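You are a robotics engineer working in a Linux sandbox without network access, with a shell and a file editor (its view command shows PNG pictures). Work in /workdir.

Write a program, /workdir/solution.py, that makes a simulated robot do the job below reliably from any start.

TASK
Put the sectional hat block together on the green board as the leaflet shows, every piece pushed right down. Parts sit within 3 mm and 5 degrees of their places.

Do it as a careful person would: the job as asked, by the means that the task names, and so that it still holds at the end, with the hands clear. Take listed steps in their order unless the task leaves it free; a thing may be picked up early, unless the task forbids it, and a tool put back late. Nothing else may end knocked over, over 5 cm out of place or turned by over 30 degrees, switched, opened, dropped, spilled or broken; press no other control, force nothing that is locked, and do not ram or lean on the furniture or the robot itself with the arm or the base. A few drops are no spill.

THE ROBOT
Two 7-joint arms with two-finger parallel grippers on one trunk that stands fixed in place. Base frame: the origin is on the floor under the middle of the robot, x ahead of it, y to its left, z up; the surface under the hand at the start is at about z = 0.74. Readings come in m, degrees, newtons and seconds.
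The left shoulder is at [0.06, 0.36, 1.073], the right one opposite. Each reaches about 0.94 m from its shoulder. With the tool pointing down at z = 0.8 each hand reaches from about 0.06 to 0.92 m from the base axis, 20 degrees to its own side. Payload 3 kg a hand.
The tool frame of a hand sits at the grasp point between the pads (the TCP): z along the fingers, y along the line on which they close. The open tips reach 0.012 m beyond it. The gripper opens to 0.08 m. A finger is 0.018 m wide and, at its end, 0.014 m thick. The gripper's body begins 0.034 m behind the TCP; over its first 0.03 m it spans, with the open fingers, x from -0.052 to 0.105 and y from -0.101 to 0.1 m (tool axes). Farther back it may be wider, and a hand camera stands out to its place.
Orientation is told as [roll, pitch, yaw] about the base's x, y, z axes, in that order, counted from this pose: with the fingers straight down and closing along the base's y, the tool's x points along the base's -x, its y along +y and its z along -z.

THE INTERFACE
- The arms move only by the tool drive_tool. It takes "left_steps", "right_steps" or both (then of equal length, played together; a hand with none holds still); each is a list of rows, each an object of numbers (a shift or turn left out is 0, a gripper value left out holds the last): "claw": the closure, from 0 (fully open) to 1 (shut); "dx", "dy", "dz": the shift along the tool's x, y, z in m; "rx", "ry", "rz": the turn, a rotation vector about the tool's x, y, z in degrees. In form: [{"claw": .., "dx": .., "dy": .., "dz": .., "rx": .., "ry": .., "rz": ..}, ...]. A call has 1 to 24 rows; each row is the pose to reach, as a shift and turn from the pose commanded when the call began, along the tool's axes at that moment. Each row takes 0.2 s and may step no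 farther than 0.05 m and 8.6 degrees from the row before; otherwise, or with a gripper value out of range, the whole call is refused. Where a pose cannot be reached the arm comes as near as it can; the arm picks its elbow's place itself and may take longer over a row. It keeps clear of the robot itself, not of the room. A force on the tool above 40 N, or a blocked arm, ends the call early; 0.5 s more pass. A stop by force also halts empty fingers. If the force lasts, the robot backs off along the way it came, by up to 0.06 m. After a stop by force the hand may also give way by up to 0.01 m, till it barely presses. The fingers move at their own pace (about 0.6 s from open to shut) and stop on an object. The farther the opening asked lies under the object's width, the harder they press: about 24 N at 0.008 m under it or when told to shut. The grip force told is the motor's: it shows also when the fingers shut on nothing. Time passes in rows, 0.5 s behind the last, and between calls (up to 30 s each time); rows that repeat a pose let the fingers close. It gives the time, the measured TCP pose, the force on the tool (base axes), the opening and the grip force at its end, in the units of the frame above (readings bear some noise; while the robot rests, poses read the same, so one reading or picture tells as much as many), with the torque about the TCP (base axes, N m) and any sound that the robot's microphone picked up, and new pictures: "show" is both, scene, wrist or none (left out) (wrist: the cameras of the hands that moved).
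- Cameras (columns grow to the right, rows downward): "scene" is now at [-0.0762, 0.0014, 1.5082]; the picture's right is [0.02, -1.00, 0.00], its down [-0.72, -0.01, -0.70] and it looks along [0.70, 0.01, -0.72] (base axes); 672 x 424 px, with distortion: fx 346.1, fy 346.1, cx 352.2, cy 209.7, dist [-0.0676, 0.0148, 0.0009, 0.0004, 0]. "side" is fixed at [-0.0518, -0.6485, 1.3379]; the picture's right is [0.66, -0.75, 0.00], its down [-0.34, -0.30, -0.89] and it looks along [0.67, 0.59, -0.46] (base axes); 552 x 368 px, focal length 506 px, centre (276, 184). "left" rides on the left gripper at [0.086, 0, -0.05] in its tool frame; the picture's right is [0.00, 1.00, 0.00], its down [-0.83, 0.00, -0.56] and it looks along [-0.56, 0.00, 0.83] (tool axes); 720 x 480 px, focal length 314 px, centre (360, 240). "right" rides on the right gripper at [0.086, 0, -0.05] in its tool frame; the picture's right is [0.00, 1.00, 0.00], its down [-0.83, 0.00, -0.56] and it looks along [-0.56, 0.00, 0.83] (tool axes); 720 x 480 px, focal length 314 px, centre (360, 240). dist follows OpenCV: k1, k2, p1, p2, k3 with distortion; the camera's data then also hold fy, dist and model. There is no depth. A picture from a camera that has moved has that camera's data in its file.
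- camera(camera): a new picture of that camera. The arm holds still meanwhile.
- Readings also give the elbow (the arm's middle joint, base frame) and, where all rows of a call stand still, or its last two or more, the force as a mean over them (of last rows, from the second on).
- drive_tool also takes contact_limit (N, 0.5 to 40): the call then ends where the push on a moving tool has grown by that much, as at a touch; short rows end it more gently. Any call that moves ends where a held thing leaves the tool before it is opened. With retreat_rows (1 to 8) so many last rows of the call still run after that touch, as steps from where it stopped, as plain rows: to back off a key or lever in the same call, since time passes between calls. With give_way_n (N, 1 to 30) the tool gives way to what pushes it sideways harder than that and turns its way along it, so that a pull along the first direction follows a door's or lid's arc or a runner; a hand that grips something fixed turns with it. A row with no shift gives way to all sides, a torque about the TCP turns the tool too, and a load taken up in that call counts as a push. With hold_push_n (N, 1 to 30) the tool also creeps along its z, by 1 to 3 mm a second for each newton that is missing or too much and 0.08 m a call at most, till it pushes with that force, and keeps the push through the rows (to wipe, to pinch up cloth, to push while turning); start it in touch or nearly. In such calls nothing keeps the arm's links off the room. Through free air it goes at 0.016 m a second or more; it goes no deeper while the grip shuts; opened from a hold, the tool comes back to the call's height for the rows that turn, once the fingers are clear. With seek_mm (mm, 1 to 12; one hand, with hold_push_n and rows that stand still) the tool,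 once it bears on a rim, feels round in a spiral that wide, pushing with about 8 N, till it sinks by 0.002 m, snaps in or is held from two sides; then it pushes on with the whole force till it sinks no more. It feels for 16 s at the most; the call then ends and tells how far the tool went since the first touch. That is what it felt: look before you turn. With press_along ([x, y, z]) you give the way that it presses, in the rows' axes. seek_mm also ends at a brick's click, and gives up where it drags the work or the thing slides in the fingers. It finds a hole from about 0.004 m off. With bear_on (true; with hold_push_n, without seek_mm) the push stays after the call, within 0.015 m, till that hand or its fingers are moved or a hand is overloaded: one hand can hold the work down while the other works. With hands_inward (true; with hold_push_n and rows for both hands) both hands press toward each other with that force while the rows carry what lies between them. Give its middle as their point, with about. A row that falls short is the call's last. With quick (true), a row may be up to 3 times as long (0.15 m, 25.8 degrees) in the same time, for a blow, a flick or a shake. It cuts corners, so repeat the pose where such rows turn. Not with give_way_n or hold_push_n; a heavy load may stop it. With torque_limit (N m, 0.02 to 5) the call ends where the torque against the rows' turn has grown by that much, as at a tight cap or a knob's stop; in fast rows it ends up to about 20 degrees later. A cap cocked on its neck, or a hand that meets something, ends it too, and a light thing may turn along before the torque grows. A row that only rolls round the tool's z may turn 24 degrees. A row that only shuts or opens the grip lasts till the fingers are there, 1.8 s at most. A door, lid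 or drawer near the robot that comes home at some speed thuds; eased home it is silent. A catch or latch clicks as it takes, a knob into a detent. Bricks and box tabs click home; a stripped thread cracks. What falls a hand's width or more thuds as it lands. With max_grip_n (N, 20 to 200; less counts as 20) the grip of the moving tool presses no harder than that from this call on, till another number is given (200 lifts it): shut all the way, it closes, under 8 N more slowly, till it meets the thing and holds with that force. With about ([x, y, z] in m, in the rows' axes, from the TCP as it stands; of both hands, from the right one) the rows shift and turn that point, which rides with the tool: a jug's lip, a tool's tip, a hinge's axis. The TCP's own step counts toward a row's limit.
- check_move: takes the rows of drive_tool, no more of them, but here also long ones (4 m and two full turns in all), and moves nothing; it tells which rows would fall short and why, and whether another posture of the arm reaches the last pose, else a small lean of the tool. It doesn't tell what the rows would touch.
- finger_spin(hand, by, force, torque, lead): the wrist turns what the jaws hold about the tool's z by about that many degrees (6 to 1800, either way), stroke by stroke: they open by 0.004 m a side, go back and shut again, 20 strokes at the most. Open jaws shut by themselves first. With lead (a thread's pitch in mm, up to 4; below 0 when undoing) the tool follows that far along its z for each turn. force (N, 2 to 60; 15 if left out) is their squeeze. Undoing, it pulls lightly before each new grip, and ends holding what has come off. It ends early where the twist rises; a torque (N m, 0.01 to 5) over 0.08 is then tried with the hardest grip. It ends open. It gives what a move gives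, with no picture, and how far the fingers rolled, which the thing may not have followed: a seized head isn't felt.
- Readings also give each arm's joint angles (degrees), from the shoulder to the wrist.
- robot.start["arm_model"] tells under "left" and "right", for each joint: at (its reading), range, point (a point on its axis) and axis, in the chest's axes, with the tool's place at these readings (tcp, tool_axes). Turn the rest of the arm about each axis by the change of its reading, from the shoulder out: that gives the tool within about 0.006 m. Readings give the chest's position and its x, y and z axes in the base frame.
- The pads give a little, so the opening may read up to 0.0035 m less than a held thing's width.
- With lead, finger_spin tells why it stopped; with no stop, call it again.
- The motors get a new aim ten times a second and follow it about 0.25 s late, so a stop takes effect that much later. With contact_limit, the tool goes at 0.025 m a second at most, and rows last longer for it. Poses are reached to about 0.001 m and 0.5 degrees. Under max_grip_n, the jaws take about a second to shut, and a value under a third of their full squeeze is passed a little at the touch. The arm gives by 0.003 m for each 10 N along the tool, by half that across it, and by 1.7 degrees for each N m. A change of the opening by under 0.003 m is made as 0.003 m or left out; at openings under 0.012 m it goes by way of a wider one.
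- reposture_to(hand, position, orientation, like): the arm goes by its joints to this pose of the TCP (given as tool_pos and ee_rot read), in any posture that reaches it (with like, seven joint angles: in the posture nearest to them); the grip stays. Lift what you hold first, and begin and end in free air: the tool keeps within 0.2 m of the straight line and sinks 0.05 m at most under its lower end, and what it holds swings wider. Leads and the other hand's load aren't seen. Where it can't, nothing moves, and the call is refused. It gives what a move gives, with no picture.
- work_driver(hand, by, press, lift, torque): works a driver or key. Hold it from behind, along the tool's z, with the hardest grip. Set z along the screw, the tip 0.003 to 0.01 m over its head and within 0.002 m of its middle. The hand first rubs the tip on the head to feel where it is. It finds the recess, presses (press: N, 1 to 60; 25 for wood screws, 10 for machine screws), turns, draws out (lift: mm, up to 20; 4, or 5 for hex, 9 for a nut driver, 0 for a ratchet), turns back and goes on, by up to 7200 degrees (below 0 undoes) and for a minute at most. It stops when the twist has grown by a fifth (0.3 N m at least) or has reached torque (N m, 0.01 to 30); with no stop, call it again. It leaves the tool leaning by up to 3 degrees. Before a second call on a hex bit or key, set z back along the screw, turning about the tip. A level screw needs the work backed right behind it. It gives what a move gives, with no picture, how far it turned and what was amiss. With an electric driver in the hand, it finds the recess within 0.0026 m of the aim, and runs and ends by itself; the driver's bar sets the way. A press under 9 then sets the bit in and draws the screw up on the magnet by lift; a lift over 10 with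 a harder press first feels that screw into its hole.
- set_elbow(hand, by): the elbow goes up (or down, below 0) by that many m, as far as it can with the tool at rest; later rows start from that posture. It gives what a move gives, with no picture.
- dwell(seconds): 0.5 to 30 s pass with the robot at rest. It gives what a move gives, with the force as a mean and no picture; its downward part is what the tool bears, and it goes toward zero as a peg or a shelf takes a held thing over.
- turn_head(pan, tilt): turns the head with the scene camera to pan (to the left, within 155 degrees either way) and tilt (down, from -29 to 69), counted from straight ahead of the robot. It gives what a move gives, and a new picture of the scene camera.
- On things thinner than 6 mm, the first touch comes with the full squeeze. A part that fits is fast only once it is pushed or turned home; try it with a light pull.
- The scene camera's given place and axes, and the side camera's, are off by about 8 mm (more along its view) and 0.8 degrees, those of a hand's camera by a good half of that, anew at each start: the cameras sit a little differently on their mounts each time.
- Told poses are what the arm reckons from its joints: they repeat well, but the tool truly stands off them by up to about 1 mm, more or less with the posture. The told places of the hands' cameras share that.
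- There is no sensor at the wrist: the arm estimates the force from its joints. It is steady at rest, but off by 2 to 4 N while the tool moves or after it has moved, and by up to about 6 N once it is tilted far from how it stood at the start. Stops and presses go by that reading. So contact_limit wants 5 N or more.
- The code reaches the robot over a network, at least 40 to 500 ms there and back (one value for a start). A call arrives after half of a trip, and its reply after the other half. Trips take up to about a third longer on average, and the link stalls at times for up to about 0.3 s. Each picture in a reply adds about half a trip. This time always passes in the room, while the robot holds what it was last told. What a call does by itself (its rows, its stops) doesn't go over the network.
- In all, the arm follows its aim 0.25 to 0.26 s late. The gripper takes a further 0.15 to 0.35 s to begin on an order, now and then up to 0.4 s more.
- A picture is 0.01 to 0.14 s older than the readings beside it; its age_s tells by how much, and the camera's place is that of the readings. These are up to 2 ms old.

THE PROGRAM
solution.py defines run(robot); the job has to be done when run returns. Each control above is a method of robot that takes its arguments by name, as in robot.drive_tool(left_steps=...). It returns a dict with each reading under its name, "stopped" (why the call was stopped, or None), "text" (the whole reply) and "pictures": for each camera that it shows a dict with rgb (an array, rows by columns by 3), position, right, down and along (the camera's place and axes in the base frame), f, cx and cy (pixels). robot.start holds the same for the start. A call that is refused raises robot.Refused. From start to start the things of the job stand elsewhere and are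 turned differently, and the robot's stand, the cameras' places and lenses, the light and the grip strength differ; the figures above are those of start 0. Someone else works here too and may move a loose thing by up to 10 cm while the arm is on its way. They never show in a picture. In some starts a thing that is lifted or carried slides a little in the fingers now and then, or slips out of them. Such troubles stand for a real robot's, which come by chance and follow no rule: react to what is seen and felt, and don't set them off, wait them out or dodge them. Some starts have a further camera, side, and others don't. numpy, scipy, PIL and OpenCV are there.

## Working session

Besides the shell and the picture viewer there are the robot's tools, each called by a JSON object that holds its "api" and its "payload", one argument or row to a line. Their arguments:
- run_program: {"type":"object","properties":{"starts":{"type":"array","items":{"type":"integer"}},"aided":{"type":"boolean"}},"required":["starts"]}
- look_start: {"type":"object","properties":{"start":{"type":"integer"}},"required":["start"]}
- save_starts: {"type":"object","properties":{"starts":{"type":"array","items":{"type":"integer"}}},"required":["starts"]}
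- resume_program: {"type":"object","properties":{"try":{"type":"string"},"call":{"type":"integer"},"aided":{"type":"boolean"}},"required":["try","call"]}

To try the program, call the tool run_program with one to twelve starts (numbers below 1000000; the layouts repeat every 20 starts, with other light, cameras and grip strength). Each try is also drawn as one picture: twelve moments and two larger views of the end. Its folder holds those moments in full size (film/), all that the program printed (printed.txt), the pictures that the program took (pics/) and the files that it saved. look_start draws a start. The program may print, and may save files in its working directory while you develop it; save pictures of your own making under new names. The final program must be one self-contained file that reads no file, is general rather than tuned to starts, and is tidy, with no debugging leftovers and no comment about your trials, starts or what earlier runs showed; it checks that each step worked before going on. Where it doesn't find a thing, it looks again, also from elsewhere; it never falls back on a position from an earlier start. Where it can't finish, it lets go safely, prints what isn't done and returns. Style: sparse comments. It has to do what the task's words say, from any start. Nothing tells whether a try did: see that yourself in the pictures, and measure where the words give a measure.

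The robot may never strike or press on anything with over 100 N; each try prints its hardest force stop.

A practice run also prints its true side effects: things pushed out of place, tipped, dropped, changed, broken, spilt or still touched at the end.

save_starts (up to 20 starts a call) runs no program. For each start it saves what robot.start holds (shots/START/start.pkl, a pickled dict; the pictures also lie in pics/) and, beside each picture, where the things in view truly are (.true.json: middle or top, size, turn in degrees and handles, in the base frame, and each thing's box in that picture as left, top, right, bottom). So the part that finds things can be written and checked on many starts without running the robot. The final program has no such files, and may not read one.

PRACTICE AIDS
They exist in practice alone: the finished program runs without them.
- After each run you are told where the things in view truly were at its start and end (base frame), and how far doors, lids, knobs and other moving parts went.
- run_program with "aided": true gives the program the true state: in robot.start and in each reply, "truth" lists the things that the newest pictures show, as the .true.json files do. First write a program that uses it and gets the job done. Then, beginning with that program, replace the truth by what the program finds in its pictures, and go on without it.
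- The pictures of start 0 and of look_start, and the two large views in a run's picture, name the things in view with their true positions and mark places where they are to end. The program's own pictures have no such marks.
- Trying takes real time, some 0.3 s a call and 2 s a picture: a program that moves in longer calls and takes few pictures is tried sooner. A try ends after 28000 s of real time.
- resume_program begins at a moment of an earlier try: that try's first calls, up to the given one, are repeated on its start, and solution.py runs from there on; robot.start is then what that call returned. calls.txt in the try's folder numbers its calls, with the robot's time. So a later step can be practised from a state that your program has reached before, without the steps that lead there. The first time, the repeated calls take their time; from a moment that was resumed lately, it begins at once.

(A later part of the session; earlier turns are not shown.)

```bash
cd /workdir; ls; wc -l src/*.py aid.py dbg.py; cat src/a_geom.py src/aa_hand.py src/b_shapes.py
```

```text
aid.py
aid_survey.py
ba.py
build.sh
cal0.pkl
dbg.py
dev.py
ed.py
exp1.py
exp2.py
exp3.py
exp4.py
exp5.py
exp6.py
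exp7.py
exp8.py
explib.py
fitm.py
joints.txt
log.txt
mont.py
pics
rect.py
runs
shots
show.py
solution.py
src
src_v1
src_v2
start0
t10.py
t11.py
t12.py
t13.py
t14.py
t15.py
t16.py
t17.py
t18.py
t19.py
t2.py
t3.py
t4.py
t5.py
t6.py
t7.py
t8.py
t9.py
t_board.py
t_p2.py
t_plan.py
tmp
  122 src/a_geom.py
   48 src/aa_hand.py
  200 src/b_shapes.py
  124 src/c_view.py
  132 src/d_fit.py
  113 src/e_find.py
  169 src/f_arm.py
  206 src/g_plan.py
  390 src/h_job.py
   20 aid.py
   52 dbg.py
 1576 total
"""Builds the sectional hat block on its board with two arms and their hand cameras."""
from collections import Counter, namedtuple
from itertools import permutations, product

import cv2
import numpy as np
from scipy.ndimage import gaussian_filter1d
from scipy.optimize import least_squares
from scipy.spatial import ConvexHull
from scipy.spatial.transform import Rotation

TABLE_Z = 0.74
BOARD_SIZE = (0.245, 0.27, 0.018)
CROWN_AXES = (0.074, 0.088)
BRIM_AXES = (0.117, 0.131)
CROWN_HEIGHT = 0.075
BRIM_HEIGHT = 0.024
SLOT_FLOOR = 0.005
FLAT = (0.006, 0.006, 0.0004, 0.1, 0.1, 5)
NUDGED = (0.003, 0.003, 0.002, 2, 2, 3)
FREE = (0.005, 0.005, 0.005, 5, 5, 5)
UP = np.array([0.0, 0.0, 1.0])
TOOL_DOWN = np.diag([-1.0, 1.0, -1.0, 1.0])


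# Rigid poses are 4 x 4 matrices; lengths are in m and angles in degrees.

def shift(x=0.0, y=0.0, z=0.0):
    pose = np.eye(4)
    pose[:3, 3] = x, y, z
    return pose


def moved(poses, offsets):
    """Poses shifted along the base's axes."""
    offsets = np.asarray(offsets)
    steps = np.zeros((*offsets.shape[:-1], 4, 4))
    steps[..., :3, 3] = offsets
    return poses + steps


def turn(x=0.0, y=0.0, z=0.0):
    pose = np.eye(4)
    pose[:3, :3] = Rotation.from_rotvec([x, y, z], degrees=True).as_matrix()
    return pose


def twist(six):
    return shift(*six[:3]) @ turn(*six[3:])


def untwist(pose):
    return np.r_[pose[:3, 3], Rotation.from_matrix(pose[:3, :3]).as_rotvec(degrees=True)]


def inverse(pose):
    return np.linalg.inv(pose)


def stance(yaw=0.0, pitch=0.0, roll=0.0):
    """Tool orientation; a positive pitch raises the hand camera."""
    return turn(z=yaw) @ turn(y=pitch) @ turn(x=roll) @ TOOL_DOWN


def apply(pose, points):
    origin = pose[..., None, :3, 3] if pose.ndim > 2 else pose[:3, 3]
    return np.asarray(points) @ pose[..., :3, :3].swapaxes(-1, -2) + origin


def flat_pose(x, y, z, yaw):
    return shift(x, y, z) @ turn(z=yaw)


def yaw_of(pose):
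    return np.degrees(np.arctan2(pose[1, 0] - pose[0, 1], pose[0, 0] + pose[1, 1]))


def tilt_of(pose):
    return np.degrees(np.arccos(np.clip(pose[..., 2, 2], -1, 1)))


def is_near(pose, other, within, degrees):
    error = untwist(inverse(pose) @ other)
    return np.linalg.norm(error[:3]) < within and np.linalg.norm(error[3:]) < degrees


def polyline(stops, count):
    """Points along straight legs, about count of them in all, that include every stop but the first."""
    stops = np.array(stops, float)
    lengths = np.linalg.norm(np.diff(stops, axis=0), axis=1)
    step = max(lengths.sum() / (count - len(lengths)), 0.004)
    return [point for a, b, length in zip(stops, stops[1:], lengths)
            for point in np.linspace(a, b, int(length / step) + 2)[1:]]


def wrap(angle, period=360.0):
    return (angle + period / 2) % period - period / 2


def unit(vectors):
    return vectors / (np.linalg.norm(vectors, axis=-1, keepdims=True) + 1e-12)


def dots(a, b):
    return (a * b).sum(-1)


def box_corners(xs, ys, zs):
    return np.array(list(product(xs, ys, zs)), float)


def hull_planes(points):
    return np.unique(ConvexHull(points).equations.round(5), axis=0)


def chords(planes, starts, directions):
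    """Where lines enter and leave a convex solid, in multiples of their directions."""
    rate = directions @ planes[:, :3].T
    rate = np.where(np.abs(rate) < 1e-9, 1e-9, rate)
    cut = -(starts @ planes[:, :3].T + planes[:, 3]) / rate
    return np.where(rate < 0, cut, -np.inf).max(-1), np.where(rate > 0, cut, np.inf).min(-1)



# Boxes around the hand's body, rear housing, camera and wrist, in the tool frame.
HAND_BOXES = (((-0.028, 0.028), (-0.104, 0.104), (-0.1, -0.032)), ((-0.054, -0.028), (-0.07, 0.07), (-0.09, -0.04)),
              ((0.03, 0.107), (-0.02, 0.02), (-0.085, -0.038)), ((-0.06, 0.06), (-0.06, 0.06), (-0.25, -0.1)))
PAD = box_corners(np.linspace(-0.008, 0.008, 5), (0,), np.linspace(-0.007, 0.011, 10))


def finger_corners(opening):
    """Convex parts of both fingers."""
    parts = []
    for side in (-1, 1):
        pad = box_corners((-0.009, 0.009), side * (opening / 2 + np.array([0, 0.014])), (-0.008, 0.012))
        root = box_corners((-0.0105, 0.0105), side * (opening / 2 + np.array([0.006, 0.026])), (-0.034,))
        parts += [pad, np.vstack([pad[pad[:, 2] < 0], root])]
    return parts


def hand_outline():
    """Points on the hand, and for each how it moves along the tool's y as the fingers open."""
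    body = []
    for box in HAND_BOXES:
        spacing = 0.011 if box[2][1] > -0.05 else 0.04
        xs, ys = (np.linspace(a, b, int((b - a) / spacing) + 2) for a, b in box[:2])
        body += [box_corners(xs, ys, box[2][1:]), box_corners(box[0], ys[::2], np.linspace(*box[2], 4)[:-1])]
    finger = np.vstack([box_corners((-0.009, 0, 0.009), (0, 0.007, 0.014), (0.012,))] + [
        box_corners((-0.01, 0.01), (inner, outer), (z,))
        for inner, outer, z in ((0, 0.015, -0.002), (0.002, 0.018, -0.014), (0.004, 0.022, -0.024))])
    points = np.vstack(body + [finger, finger * [1, -1, 1]])
    spread = np.zeros(len(points))
    spread[-2 * len(finger):] = np.repeat([0.5, -0.5], len(finger))
    return points, spread[:, None] * [0, 1, 0]


HAND_POINTS, HAND_SPREAD = hand_outline()


def hand_points(opening):
    return HAND_POINTS + np.minimum(opening, 0.08)[..., None, None] * HAND_SPREAD


def hand_gap(points, opening=None):
    """How far a set of points keeps from all that the hand sweeps along its z; with an opening, the fingers count."""
    x, y, z = points[..., 0], np.abs(points[..., 1]), points[..., 2]
    gaps = [np.max([xs[0] - x, x - xs[1], y - ys[1], z - zs[1]], 0) for xs, ys, zs in HAND_BOXES]
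    if opening is not None:
        gaps.append(np.max([np.abs(x) - 0.0105, y - np.asarray(opening)[..., None] / 2 - 0.026, z - 0.012], 0))
    return np.min(gaps, (0, -1))

class Shape:
    """A kind of piece, as a stack of outlines. Its x points outward from the board's middle, and its origin lies
    under the middle of its bounding box. It may be let go up to drop above its seat; entry tells how far out
    it comes down, and the height at which it moves over the seat."""

    def __init__(self, name, rings, wood, seats, pinches, drop, entry=(0.0, 0.02), holes=(), parts=None):
        rings = np.array(rings, float)
        self.name, self.wood, self.seats, self.drop, self.entry = name, wood, seats, drop, entry
        self.radius = (rings[..., 0].max() + rings[..., 0].min()) / 2
        self.rings = rings - [self.radius, 0, 0]
        self.corners = self.rings.reshape(-1, 3)
        self.height = self.corners[:, 2].max()
        parts = [self.rings[:, part].reshape(-1, 3) for part in parts or [slice(None)]]
        self.solids = [hull_planes(part) for part in parts]
        self.volume = sum(ConvexHull(part).volume for part in parts)
        self.holes = [(x - self.radius, y) for x, y in holes]
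        self.points, self.tangents, self.faces = self.sample_edges()
        middle = self.points[np.abs(self.points[:, 1]) < 0.025]
        self.core = (middle.min(0) + middle.max(0)) / 2
        grid = box_corners(*(np.linspace(a, b, int((b - a) / 0.011) + 2) for a, b in zip(self.corners.min(0), self.corners.max(0))))
        self.skin = np.vstack([self.points[::2], grid[self.contains(grid, 1e-4)]])
        self.grasps, self.widths, self.costs = map(np.concatenate, zip(*map(self.list_grasps, pinches)))

    def contains(self, points, margin):
        return np.any([(points @ planes[:, :3].T + planes[:, 3] < margin).all(-1) for planes in self.solids], 0)

    def list_grasps(self, pinch):
        """Tool poses from all around a pinch, with the widths gripped and a cost for a small or off-centre hold."""
        tools = shift(-self.radius) @ pinch @ AROUND
        closing = tools[:, :3, 1]
        enter, leave = np.swapaxes([chords(planes - [0, 0, 0, 1e-5], apply(tools, PAD), closing[:, None])
                                    for planes in self.solids], 0, 1)
        near, far = np.where(enter < leave, enter, 1).min(0), np.where(enter < leave, leave, -1).max(0)
        first, last = near.min(1, keepdims=True), far.max(1, keepdims=True)
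        share = ((near < first + 0.003) & (far > last - 0.003) & (near < far)).mean(1)
        tools[:, :3, 3] += closing * (first + last) / 2
        lever = np.linalg.norm(np.cross((tools[:, :3, 3] - self.core) * [1, 1, 0.3], closing), axis=1)
        good = (share > 0.17) & (hand_gap(apply(inverse(tools), self.skin)) > 0.001)
        cost = 2 * (1 / share[good] - 1) ** 1.5 + (lever[good] * self.volume / 4e-6 / share[good]) ** 2
        return tools[good], (last - first)[good, 0], cost

    def sample_edges(self, spacing=0.003):
        """Points along all edges, with the edge's direction and the normals of its two faces."""
        ring, ahead = self.rings, np.roll(self.rings, -1, 1)
        walls = unit(np.cross(ahead[1:] - ring[:-1], ring[1:] - ahead[:-1]))
        cap = np.tile([0.0, 0.0, 1.0], (1, ring.shape[1], 1))
        faces = np.concatenate([-cap, walls, cap])
        groups = [(ring, ahead, faces[:-1], faces[1:]), (ring[:-1], ring[1:], walls, np.roll(walls, 1, 1))]
        samples = []
        for group in groups:
            for a, b, first, second in zip(*(g.reshape(-1, 3) for g in group)):
                count = max(1, int(np.linalg.norm(b - a) / spacing))
                samples += [(a + (b - a) * (i + 0.5) / count, unit(b - a), first, second) for i in range(count)]
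        for (x, y), t in product(self.holes, np.linspace(0, 2 * np.pi, 12, endpoint=False)):
            out = np.array([np.cos(t), np.sin(t), 0])
            samples.append(([x, y, self.height] + HOLE_RADIUS * out, np.cross(out, [0, 0, 1]), [0, 0, 1], -out))
        samples = np.array(samples, float)
        return samples[:, 0], samples[:, 1], samples[:, 2:]

    def visible(self, eye):
        """Indices of the edge points that an eye (in the piece's frame) sees, and which are on the outline."""
        facing = dots((eye - self.points)[:, None], self.faces) > 0
        outline = facing[:, 0] != facing[:, 1]
        index = np.nonzero(outline | (facing.all(1) & (dots(self.faces[:, 0], self.faces[:, 1]) < 0.55)))[0]
        if len(self.solids) > 1:
            outside = self.points[index] + 0.002 * self.faces[index].sum(1)
            index = index[~hidden(eye, outside, [(planes, np.eye(4)) for planes in self.solids])]
        return index, outline[index]


def brim_rings(inner, outer, half_angle, bevel=0.0):
    def wall(axes, inset, side):
        end = half_angle - inset / np.mean(axes)
        points = arc(*np.subtract(axes, side * inset), end - bevel / np.mean(axes), 13)
        first, last = arc(*np.subtract(axes, side * (inset + bevel)), end, 2)
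        return ([first, *points, last] if bevel else points)[::side]

    levels = [(0, bevel), (bevel, 0), (BRIM_HEIGHT - bevel, 0), (BRIM_HEIGHT, bevel)][::1 if bevel else 3]
    return [[(x, y, z) for x, y in wall(outer, inset, 1) + wall(inner, inset, -1)] for z, inset in levels]


def brim_parts(count):
    """Splits a curved outline with count points on each wall into four nearly convex parts."""
    cuts = np.linspace(0, count - 1, 5).round().astype(int)
    return [np.r_[a:b + 1, 2 * count - 1 - b:2 * count - a] for a, b in zip(cuts, cuts[1:])]


def crown_rings(axes, outline, shoulder=0.014):
    """Outlines of a cut from the crown, whose top edge is rounded; outline(a, b, z) gives one."""
    levels = [(0, 0)] + [(CROWN_HEIGHT - shoulder * (1 - np.sin(t)), shoulder * (1 - np.cos(t)))
                         for t in np.linspace(0, np.pi / 2, 5)]
    return [[(x, y, z) for x, y in outline(axes[0] - inset, axes[1] - inset, z)] for z, inset in levels]


def arc(a, b, half_angle, count):
    return [(a * np.cos(t), b * np.sin(t)) for t in np.linspace(-half_angle, half_angle, count)]


def end_outline(a, b, _):
    return arc(a, b, np.arccos(0.03 / a), 17)


def side_outline(a, b, z):
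    inner = 0.0185 + 0.006 * z / CROWN_HEIGHT
    return [(inner, -0.0229)] + arc(a, b, np.arcsin(0.0229 / b), 5) + [(inner, 0.0229)]


def slip_outline(a, b, _):
    return [(x, side * b * np.sqrt(1 - (x / a) ** 2))
            for x, side in ((0.0235, -1), (0.0295, -1), (0.0295, 1), (0.0235, 1))]


def wedge_rings():
    return [[(x, -y, z), (x, y, z), (-x, y, z), (-x, -y, z)]
            for x, y, z in ((0.0182, 0.02, 0), (0.0186, 0.0228, 0.005), (0.024, 0.0228, CROWN_HEIGHT - 0.0003))]


def pinches(axis, xs, ys, zs):
    """Tool poses that close along one of the piece's axes, on a grid given in mm."""
    closing = {"x": stance(90), "y": stance(), "z": stance(roll=90)}[axis]
    return [shift(*point / 1000) @ closing for point in box_corners(xs, ys, zs)]


def brim_pinches(a, b):
    return [shift(a * np.cos(t), b * np.sin(t), z) @ stance(90 + np.degrees(np.arctan2(a * np.sin(t), b * np.cos(t))))
            for t in np.linspace(-0.5, 0.5, 11) for z in (0.016, 0.019, 0.022, 0.025, 0.028)]


AROUND = np.array([turn(z=flip) @ turn(y=angle) for flip in (0, 180) for angle in range(0, 360, 6)])
END_PINCHES = pinches("x", [59], [0], [20, 52, 57, 62]) + pinches("z", [50, 57, 64], range(-30, 31, 10), [37.5])
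SIDE_PINCHES = pinches("x", [48], [-8, 0, 8], [18, 37, 52, 57, 62]) + pinches("y", [39, 47, 55], [0], [18, 37, 52, 60])
WEDGE_PINCHES = pinches("y", [-8, 0, 8], [0], [18, 37, 57, 74, 77]) + pinches("x", [0], [-8, 0, 8], [18, 37, 57])
SLIP_PINCHES = (pinches("x", [26.5], [-55, -30, -15, 0, 15, 30, 55], [8, 37, 64, 76])
                + pinches("z", [14, 16.3, 36.7, 39], [-48, -40, -30, 0, 30, 40, 48], [37.5]))

HOLE_RADIUS = 0.006
LONG_BRIM = Shape("long brim piece", brim_rings((0.076, 0.09), BRIM_AXES, 0.774, 0.0012), "light", (0, 180),
                  brim_pinches(0.0965, 0.1105), 0.013, (0.0, 0.02), [(0.0886, -0.0417), (0.0886, 0.0417)], brim_parts(15))
SHORT_BRIM = Shape("short brim piece", brim_rings((0.0903, 0.076), (0.131, 0.1167), 0.774), "dark", (-90, 90),
                   brim_pinches(0.1105, 0.0965), 0.013, (0.004, 0.0218), [(0.1013, -0.0363), (0.1013, 0.0363)], brim_parts(13))
END = Shape("crown end piece", crown_rings(CROWN_AXES[::-1], end_outline), "light", (90, -90), END_PINCHES, 0.006, (-0.01, 0.0195))
SIDE = Shape("crown side piece", crown_rings(CROWN_AXES, side_outline), "light", (0, 180), SIDE_PINCHES, 0.0095, (-0.003, 0.0195))
WEDGE = Shape("crown wedge", wedge_rings(), "dark", (0,), WEDGE_PINCHES, 0.016)
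SLIP = Shape("sizing slip", crown_rings((0.088, 0.0735), slip_outline), "red", (90, -90), SLIP_PINCHES, 0.014)
LEAFLET_ORDER = (LONG_BRIM, SHORT_BRIM, END, SIDE, WEDGE, SLIP)
PEGS = [(sx * x, sy * y, height) for sx, sy in product((-1, 1), repeat=2) for x, y, height in
        ((0.0885, 0.042, 0.02), (0.0365, 0.1015, 0.02), (0.028, 0.054, 0.015), (0.048, 0, 0.015))]


class Piece:
    def __init__(self, shape, pose, seat=None):
        self.shape, self.pose, self.seat = shape, pose, seat

    def core(self):
        return apply(self.pose, self.shape.core)

    def stands(self):
        return tilt_of(self.pose) < 3 and self.pose[2, 3] < TABLE_Z + SLOT_FLOOR + 0.002

    def rests(self):
        """Whether it stands, or lies flat on the table."""
        return self.stands() or is_near(self.pose, laid_flat(self.shape, self.pose), 0.001, 1)

    def solids(self):
        return [(planes, self.pose) for planes in self.shape.solids]


def seat_pose(board, shape, seat):
    return board @ turn(z=seat) @ shift(shape.radius)


def fits_seat(shape, seat, pose, above=0.003):
    """Whether a piece is in its seat, or up to so far above it. The wedge has play until the slips are in."""
    error = untwist(inverse(seat) @ pose)
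    angle = wrap(yaw_of(inverse(seat) @ pose), 180 if shape is WEDGE else 360)
    play = 0.008 if shape is WEDGE else 0.0035
    return np.hypot(*error[:2]) < play and abs(error[2]) < above and abs(angle) < 5 and tilt_of(pose) < 5


def laid_flat(shape, pose):
    """The pose in which the piece's most downward face lies on the table."""
    normals = np.vstack(shape.solids)[:, :3] @ pose[:3, :3].T
    core = shift(*apply(pose, shape.core))
    pose = core @ turn(*np.degrees(np.cross(UP, normals[normals[:, 2].argmin()]))) @ inverse(core) @ pose
    return shift(z=TABLE_Z - apply(pose, shape.corners)[:, 2].min()) @ pose


def furniture_height(board, points):
    """The table with the two leaflets behind the board (one leans back, one forward) and the cabinet beside it."""
    ahead, aside, _ = np.moveaxis(apply(inverse(board), points), -1, 0)
    foot = 0.156 - 0.1 * np.maximum(aside - 0.15, 0)
    leaflets = np.where((aside < -0.05) & (ahead > 0.19), 1.0, 2 * (ahead - foot))
    return TABLE_Z + np.clip(leaflets, 0.115 * ((aside < -0.54) & (ahead > 0.03)), 0.27)


def on_bench(board, points):
    ahead, aside, _ = np.moveaxis(apply(inverse(board), points), -1, 0)
    return (ahead > -0.39) & (aside > -0.55) & (aside < 0.6) & (points[..., 2] > furniture_height(board, points) - 0.001)
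```

```bash
cd /workdir; cat src/c_view.py src/d_fit.py src/e_find.py
```

```text
class View:
    """One picture with its camera; pose is the told one until a mount correction is put on."""

    def __init__(self, picture, mount=None, balance=1.0):
        self.rgb = (picture["rgb"] / balance).astype(np.float32)
        u, _, vt = np.linalg.svd(np.column_stack([picture[k] for k in ("right", "down", "along")]))
        self.told = shift(*picture["position"])
        self.told[:3, :3] = u @ vt
        self.pose = self.told if mount is None else self.told @ mount
        self.focal = np.array([picture["f"], picture.get("fy", picture["f"])])
        self.centre = np.array([picture["cx"], picture["cy"]]) - 0.5
        self.radial = picture.get("dist", (0.0, 0.0))[:2]
        self.tool = None
        self.solids = []
        self.fingers = np.zeros(self.rgb.shape[:2], np.uint8)

    def project(self, points, pose=None):
        pose = self.pose if pose is None else pose
        local = (points - pose[:3, 3]) @ pose[:3, :3]
        ray = np.clip(local[..., :2] / np.maximum(local[..., 2:], 1e-3), -3, 3)
        r2 = (ray ** 2).sum(-1, keepdims=True)
        return ray * (1 + self.radial[0] * r2 + self.radial[1] * r2 ** 2) * self.focal + self.centre

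    def sample(self, image, pixels):
        pixels = pixels.astype(np.float32)
        return cv2.remap(image, pixels[..., 0], pixels[..., 1], cv2.INTER_LINEAR, borderMode=cv2.BORDER_REPLICATE)

    def contains(self, pixels, margin=4):
        return ((pixels > margin) & (pixels < np.array(self.rgb.shape[1::-1]) - 1 - margin)).all(-1)

    def profiles(self, pixels, normals, steps):
        """Colours along each normal, averaged over a short stretch of the edge."""
        along = np.stack([normals[:, 1], -normals[:, 0]], 1)[:, None]
        line = pixels[:, None] + steps[None, :, None] * normals[:, None]
        return sum(self.sample(self.rgb, line + k * along) for k in (-1.5, 0, 1.5)) / 3


# The band of redness, log((R + 15) / (G + 15)) with the table as grey, that each wood shows at these levels of R.
RED_LEVELS = (0, 30, 60, 150, 200, 255)
TINTS = {"light": ((0, 0.12, 0.12, 0.1, 0.06, 0.03), (0.1, 0.33, 0.27, 0.23, 0.19, 0.14)),
         "dark": ((0, 0.2, 0.2, 0.15, 0.11, 0.1), (0.1, 0.58, 0.5, 0.42, 0.35, 0.2)),
         "red": ((0, 0.4, 0.48, 0.42, 0.32, 0.25), (0.1, 1.0, 1.1, 0.9, 0.8, 0.7))}


def likeness(colours, wood):
    """How well colours fit a wood, from 0 to 1; near black nothing can be told."""
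    red = colours[..., 0]
    tint = np.log((red + 15) / (colours[..., 1] + 15))
    low, high = (np.interp(red, RED_LEVELS, band) for band in TINTS[wood])
    fit = np.clip(0.5 + np.minimum(tint - low, high - tint) / 0.05, 0, 1)
    return 0.3 + (fit - 0.3) * np.clip(red / 30 - 0.2, 0, 1)


def plane_grid(low, high, z, step):
    xs, ys = (np.arange(low[i], high[i], step) for i in (0, 1))
    return np.stack(np.meshgrid(xs, ys, [z], indexing="ij"), -1)[:, :, 0]


def best_peaks(response, trust, steps, reach):
    """Per row, the place and clearness (0 to 1) of the best local peak, near and trusted ones preferred."""
    left, mid, right, trust = response[:, :-2], response[:, 1:-1], response[:, 2:], trust[:, 1:-1]
    away = np.abs(steps[1:-1]) / np.reshape(reach, (-1, 1))
    merit = np.where((mid > left) & (mid >= right) & (away <= 1), trust * mid / (3 + mid) * (1 - 0.6 * away ** 2), 0)
    best = np.arange(len(mid)), merit.argmax(1)
    a, b, c = left[best], mid[best], right[best]
    fine = np.clip((a - c) / (2 * (a - 2 * b + c) - 1e-9), -0.5, 0.5)
    return steps[best[1] + 1] + fine * (steps[1] - steps[0]), (merit[best] > 0) * trust[best] * np.clip(b - 0.3, 0, 1)


def image_normals(view, points, tangents):
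    pixels = view.project(points)
    along = unit(view.project(points + 1e-3 * tangents) - pixels)
    return pixels, np.stack([-along[:, 1], along[:, 0]], 1)


def board_lines():
    """Points and directions on the white outline that is painted on the board."""
    points, tangents = [], []
    t = np.linspace(0, 2 * np.pi, 120, endpoint=False)
    for a, b in (CROWN_AXES, BRIM_AXES):
        points.append(np.c_[a * np.cos(t), b * np.sin(t)])
        tangents.append(np.c_[-a * np.sin(t), b * np.cos(t)])
    strokes = [((-0.06, y), (0.06, y), 20) for y in (-0.03, -0.023, 0.023, 0.03)]
    strokes += [((x, -0.017), (x, 0.017), 8) for x in (-0.018, 0.018)]
    for corner in np.array(list(product((-1, 1), repeat=2))) / np.sqrt(2):
        strokes.append((corner * np.add(CROWN_AXES, 0.005), corner * np.add(BRIM_AXES, -0.005), 8))
    for start, end, count in strokes:
        points.append(np.linspace(start, end, count))
        tangents.append(np.tile(np.subtract(end, start), (count, 1)))
    return tuple(np.pad(a, ((0, 0), (0, 1))) for a in (np.vstack(points), unit(np.vstack(tangents))))


LINE_POINTS, LINE_TANGENTS = board_lines()


def search_board(view, low, high, step=0.002):
    """Coarse pose of the board in one picture, and how well its white lines match there."""
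    grid = plane_grid(np.subtract(low, 0.14), np.add(high, 0.14), TABLE_Z + BOARD_SIZE[2], step)
    pixels = view.project(grid)
    grey = np.log(view.sample(view.rgb.mean(2), pixels) + 20)
    ridge = cv2.morphologyEx(grey, cv2.MORPH_TOPHAT, np.ones((7, 7), np.uint8))
    ridge = cv2.GaussianBlur(np.minimum(ridge, 0.4) * view.contains(pixels), (0, 0), 1.0)
    ridge += np.random.default_rng(0).normal(0, 0.01, ridge.shape).astype(np.float32)
    half = int(0.14 / step)
    best = (-1.0, None)
    for yaw in range(-90, 90, 4):
        stencil = np.zeros((2 * half + 1,) * 2, np.float32)
        cells = (apply(turn(z=yaw), LINE_POINTS)[:, :2] / step).round().astype(int) + half
        stencil[cells[:, 0], cells[:, 1]] = 1
        match = cv2.matchTemplate(ridge, cv2.GaussianBlur(stencil, (0, 0), 1.5), cv2.TM_CCOEFF_NORMED)
        _, score, _, (j, i) = cv2.minMaxLoc(match)
        if score > best[0]:
            best = (score, flat_pose(*grid[i + half, j + half], yaw))
    return best


def hidden(eye, points, solids):
    """Which points have one of the convex solids (planes, pose) between them and the eye."""
    blocked, rays = np.zeros(len(points), bool), points - eye
    for planes, pose in solids:
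        enter, leave = chords(planes @ inverse(pose), eye, rays)
        blocked |= np.maximum(enter, 0) < np.minimum(leave, 1) - 0.002 / np.linalg.norm(rays, axis=1)
    return blocked


# Model points with the pixels and normals at which they were found, how clearly, and the search width.
Match = namedtuple("Match", "points pixels normals strength width")


def match_marks(view, pose, points, tangents, reach, solids, respond):
    """Searches across each point's line, within reach (m), for the best peak of a response."""
    eye, world = view.pose[:3, 3], apply(pose, points)
    pixels, normals = image_normals(view, world, tangents @ pose[:3, :3].T)
    seen = np.nonzero(view.contains(pixels))[0]
    seen = seen[~hidden(eye, world[seen], [*solids, *view.solids])]
    if len(seen) < 5:
        return []
    pixels, normals = pixels[seen], normals[seen]
    width = np.clip(reach * view.focal[0] / np.linalg.norm(world[seen] - eye, axis=1), 1.5, 25)
    steps = np.arange(-width.max() - 6, width.max() + 6, 0.5)
    offset, strength = best_peaks(*respond(view.profiles(pixels, normals, steps), seen), steps, width)
    return [Match(points[seen], pixels + offset[:, None] * normals, normals, strength, width)]


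def ridge_response(colours, _):
    ridge = -150 * gaussian_filter1d(np.log(colours.mean(2) + 30), 3.2, axis=1, order=2)
    return np.maximum(ridge, 0), np.ones_like(ridge)


def match_piece(view, shape, pose, reach, solids):
    eye = apply(inverse(pose), view.pose[:3, 3])
    index, outline = shape.visible(eye)
    points, tangents = shape.points[index], shape.tangents[index]
    # Directions are chosen so that the image normals point out of the piece.
    tangents = tangents * np.sign(dots(np.cross(points - eye, tangents), shape.faces[index].sum(1)) + 1e-12)[:, None]

    def respond(colours, seen):
        slope = gaussian_filter1d(colours, 2.0, axis=1, order=1)
        tint = slope - slope.mean(2, keepdims=True)
        edge = 50 * np.sqrt(slope.mean(2) ** 2 + 2 * (tint ** 2).sum(2)) / (colours.mean((1, 2))[:, None] + 25)
        wood = likeness(colours, shape.wood)
        inside, outside = np.roll(wood, 4, axis=1), np.roll(wood, -4, axis=1)
        return edge, (0.15 + 0.85 * inside) * np.where(outline[seen, None], 1 - 0.4 * outside, 0.3 + 0.7 * outside)

    return match_marks(view, pose, points, tangents, reach, solids, respond)


def match_board(view, board, reach, seated=(), solids=()):
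    """Finds the white lines and the edges of the seated pieces; all points are in the board's frame."""
    placed = [Piece(p.shape, seat_pose(board, p.shape, p.seat)) for p in seated]
    solids = [*solids, *(solid for piece in placed for solid in piece.solids())]
    widened = [(planes - [0, 0, 0, 0.003], pose) for planes, pose in solids]
    matches = match_marks(view, board, LINE_POINTS, LINE_TANGENTS, reach, widened, ridge_response)
    for piece in placed:
        matches += [match._replace(points=apply(inverse(board) @ piece.pose, match.points))
                    for match in match_piece(view, piece.shape, piece.pose, reach, solids)]
    return matches


def pose_rows(view, pose, points, normals):
    """How far points move along their image normals per unit of twist in the pose's frame."""
    world = apply(pose, points)
    base = view.project(world)
    slope = np.stack([dots(view.project(world + 1e-5 * pose[:3, i]) - base, normals) for i in range(3)], 1) / 1e-5
    return np.c_[slope, np.cross(points, slope) * np.pi / 180]


def fit(matcher, pose, views, spread, reaches):
    """Draws a pose onto the marks found in the views; spread says how free its six components are.
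    Returns the pose and the share of the marks that the pictures bear out."""
    prior, spread, support = pose, np.asarray(spread, float), 0.0
    for reach in reaches:
        found = [(view, match) for view in views for match in matcher(view, pose, reach)]
        if not found:
            return pose, 0.0
        strength, width = (np.concatenate([match[k] for _, match in found]) for k in (3, 4))
        rows = np.vstack([pose_rows(view, pose, m.points, m.normals) for view, m in found]) * spread
        for _ in range(4):
            errors = np.concatenate([dots(view.project(apply(pose, m.points)) - m.pixels, m.normals) for view, m in found])
            weights = 30 * len(views) / len(errors) * strength / (1 + (errors / np.maximum(0.25 * width, 0.5)) ** 2)
            pull = rows.T @ (weights * errors) + untwist(inverse(prior) @ pose) / spread
            pose = pose @ twist(-spread * np.linalg.solve(rows.T @ (rows * weights[:, None]) + np.eye(6), pull))
        support = np.mean(strength * np.exp(-0.5 * errors ** 2))
    return pose, support


def fit_piece(shape, pose, views, spread, reaches, solids=(), frame=None):
    """Fits a piece; spread is meant in the given frame, else in the piece's own."""
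    frame = pose if frame is None else frame
    offset = inverse(frame) @ pose

    def matcher(view, at, reach):
        return [match._replace(points=apply(offset, match.points))
                for match in match_piece(view, shape, at @ offset, reach, solids)]

    frame, support = fit(matcher, frame, views, spread, reaches)
    return frame @ offset, support


def fit_board(board, views, spread, reaches, seated=(), solids=()):
    return fit(lambda view, at, reach: match_board(view, at, reach, seated, solids), board, views, spread, reaches)


def calibrate(views, board):
    """Fits the camera's mount and the board's pose to several pictures of the empty board."""
    found = []
    for view in views:
        _, seen = search_board(view, board[:2, 3] - 0.035, board[:2, 3] + 0.035)
        seen = seen @ turn(z=180 * round((yaw_of(board) - yaw_of(seen)) / 180))
        seen, _ = fit_board(seen, [view], [0.01, 0.01, 0.01, 1, 1, 3], (0.006, 0.004, 0.002, 0.001))
        found += [(view, match) for match in match_board(view, seen, 0.001)]
    prior = np.r_[np.zeros(6), board[:2, 3], TABLE_Z + BOARD_SIZE[2], yaw_of(board)]
    spread = np.r_[0.004, 0.004, 0.008, [0.5] * 3, 0.1, 0.1, 0.0007, 20.0]
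    strength = np.concatenate([match.strength for _, match in found])

    def misfit(x):
        mount, pose = twist(x[:6]), flat_pose(*x[6:])
        return np.concatenate([dots(view.project(apply(pose, m.points), view.told @ mount) - m.pixels, m.normals)
                               for view, m in found])

    def cost(x, scale):
        error = misfit(x)
        return np.r_[0.2 * strength * error / np.sqrt(1 + np.abs(error) / scale), (x - prior) / spread]

    guess = prior
    for scale in (5.0, 0.7):
        guess = least_squares(cost, guess, args=(scale,), x_scale="jac").x
    return twist(guess[:6]), flat_pose(*guess[6:]), np.mean(strength * (np.abs(misfit(guess)) < 1.5))


def table_tint(views, board):
    """The colour of the table in front of the board, scaled to a green of 1."""
    grid = apply(board, plane_grid((-0.25, -0.3), (-0.15, 0.3), -BOARD_SIZE[2], 0.005))
    colours = np.vstack([view.sample(view.rgb, view.project(grid))[view.contains(view.project(grid))] for view in views]) + 1
    return np.median(colours / colours[:, 1:2], 0) if len(colours) else 1.0


class Hull:
    """For each wood, the space that shows its colour from all sides."""
    CELL = 0.004

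    def __init__(self, views, board, low, high):
        self.low = np.array([*low, TABLE_Z - self.CELL])
        axes = [np.arange(a, b, self.CELL) for a, b in zip(self.low, (*high, TABLE_Z + 0.2))]
        self.grid, seen = np.stack(np.meshgrid(*axes, indexing="ij"), -1), []
        for view in views:
            colours = cv2.GaussianBlur(view.rgb, (0, 0), 1.0)
            woods = np.stack([likeness(colours, wood) for wood in TINTS], -1)
            # A piece of another wood may be in front, so that counts for a little.
            woods = np.maximum(woods, 0.4 * woods.max(-1, keepdims=True)).astype(np.float32)
            woods[view.fingers > 0] = np.nan
            pixels = view.project(self.grid.reshape(len(self.grid), -1, 3))
            seen.append(np.where(view.contains(pixels, 1)[..., None], view.sample(woods, pixels), np.nan))
        self.filled = np.nan_to_num(np.sort(seen, 0)[:3].mean(0)).reshape(*self.grid.shape[:3], -1)
        self.filled[~on_bench(board, self.grid)] = 0

    def erase(self, piece):
        near = np.linalg.norm(self.grid - apply(piece.pose, piece.shape.core), axis=-1) < 0.11
        near[near] = piece.shape.contains(apply(inverse(piece.pose), self.grid[near]), 0.004)
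        self.filled[near] = 0

    def score(self, shape, poses, count):
        """High where the piece's surface is in the hull and its surroundings are not."""
        some = slice(None, None, len(shape.points) // count + 1)
        points, normals = shape.points[some], unit(shape.faces[some].sum(1))
        shells = np.vstack([points - 0.002 * normals, points + 0.008 * normals])
        cells = (poses[:, :3, :3] @ shells.T + (poses[:, :3, 3] - self.low)[..., None]) / self.CELL + 0.5
        index = np.ravel_multi_index(tuple(cells.astype(int).swapaxes(0, 1)), self.grid.shape[:3], "clip")
        inside, outside = self.filled[..., list(TINTS).index(shape.wood)].ravel()[index].reshape(len(poses), 2, -1).mean(2).T
        return inside - 0.6 * outside

    def climb(self, shape, poses, freedom, rng):
        """Improves each pose by random steps; gives the scores and poses, the best first."""
        core = shift(*shape.core)
        for size in np.geomspace(1.5, 0.25, 10):
            steps = rng.normal(size=(16, 6)) * freedom * size * [1, 1, 1, 1.5, 1.5, 1.5]
            steps = np.array([np.eye(4)] + [core @ twist(step) @ inverse(core) for step in steps])
            tries = poses[:, None] @ steps
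            scores = self.score(shape, tries.reshape(-1, 4, 4), 100).reshape(len(poses), -1)
            poses = tries[np.arange(len(poses)), scores.argmax(1)]
        order = np.argsort(-scores.max(1))
        return scores.max(1)[order], poses[order]

    def places(self, shape, tumbled):
        """Spots where the piece may be, each with the clearly different poses that it may have there."""
        rng, count = np.random.default_rng(0), 40000 if tumbled else 15000
        filled = self.filled[..., list(TINTS).index(shape.wood)] > 0.6
        height = TABLE_Z + SLOT_FLOOR * (shape is SLIP) + shape.core[2]
        cores = self.grid[filled & (tumbled or np.abs(self.grid[..., 2] - height) < 0.6 * self.CELL)]
        if not len(cores):
            return []
        cores, turns = rng.choice(cores, count), rng.normal(size=(count, 4))
        if tumbled:
            turns[::2, :2] *= 0.25
        else:
            turns[:, :2], cores[:, 2] = 0, height
        poses = np.tile(np.eye(4), (count, 1, 1))
        poses[:, :3, :3], poses[:, :3, 3] = Rotation.from_quat(turns).as_matrix(), cores
        poses = poses @ shift(*-shape.core)
        freedom = np.multiply(FREE, [1] * 6 if tumbled else [1, 1, 0, 0, 0, 1])
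        order = np.argsort(-self.score(shape, poses, 50))
        cells = (cores[order, :2] / 0.04).round()
        best = np.concatenate([order[(cells == cell).all(1)][:25] for cell in np.unique(cells[:300], axis=0)])
        spots = []
        for score, pose in zip(*self.climb(shape, poses[best], freedom, rng)):
            core = apply(pose, shape.core)
            if score > 0.35 and len(spots) < 5 and all(np.linalg.norm(core - other) > 0.025 for other, _ in spots):
                twins = [pose @ shift(*shape.core) @ turn(*angles) @ shift(*-shape.core)
                         for angles in Rotation.create_group("O" if tumbled else "C4").as_rotvec(degrees=True)]
                scores, twins = self.climb(shape, np.array([pose] + twins), freedom / 2, rng)
                kept = []
                for twin in twins[scores > scores[0] - 0.13]:
                    if len(kept) < 10 and not any(is_near(twin, other, 1, 30) for other in kept):
                        kept.append(twin)
                spots.append((core, kept))
        return [poses for _, poses in spots]


def locate(shape, hull, views, solids, relief=None, seats=()):
    """The pose in which the pictures bear the piece out best, with its support. Given the relief,
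    the piece may also have tumbled or may stick in one of the seats."""

    def refined(pose, spread):
        return fit_piece(shape, pose, views, spread, (0.008, 0.005, 0.003, 0.002, 0.002), solids, shift(*apply(pose, shape.core)))

    def settled(pose):
        pose, support = refined(pose, FREE)
        if shape.holes and pose[2, 2] < 0:
            pose, support = refined(pose @ shift(z=shape.height) @ turn(x=180), FREE)
        fits = [(pose, support - 0.05 if relief.clearance(pose, shape.skin) < 0.004 else 0.0)]
        if is_near(pose, laid_flat(shape, pose), 0.012, 12):
            fits.append(refined(laid_flat(shape, pose), FLAT))
        return fits

    def rounds():
        for poses in hull.places(shape, False):
            yield [refined(pose, FLAT) for pose in poses]
        if relief:
            for poses in hull.places(shape, True):
                yield [found for pose in poses for found in settled(pose)]
            yield [found for seat in seats for z in np.arange(0, shape.height, 0.01) for found in settled(shift(z=z) @ seat)]

    best = (None, 0.0)
    for fits in rounds():
        best = max([best, *fits], key=lambda found: found[1])
        if best[1] > (0.75 if relief else 0.62):
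            break
    return best
```

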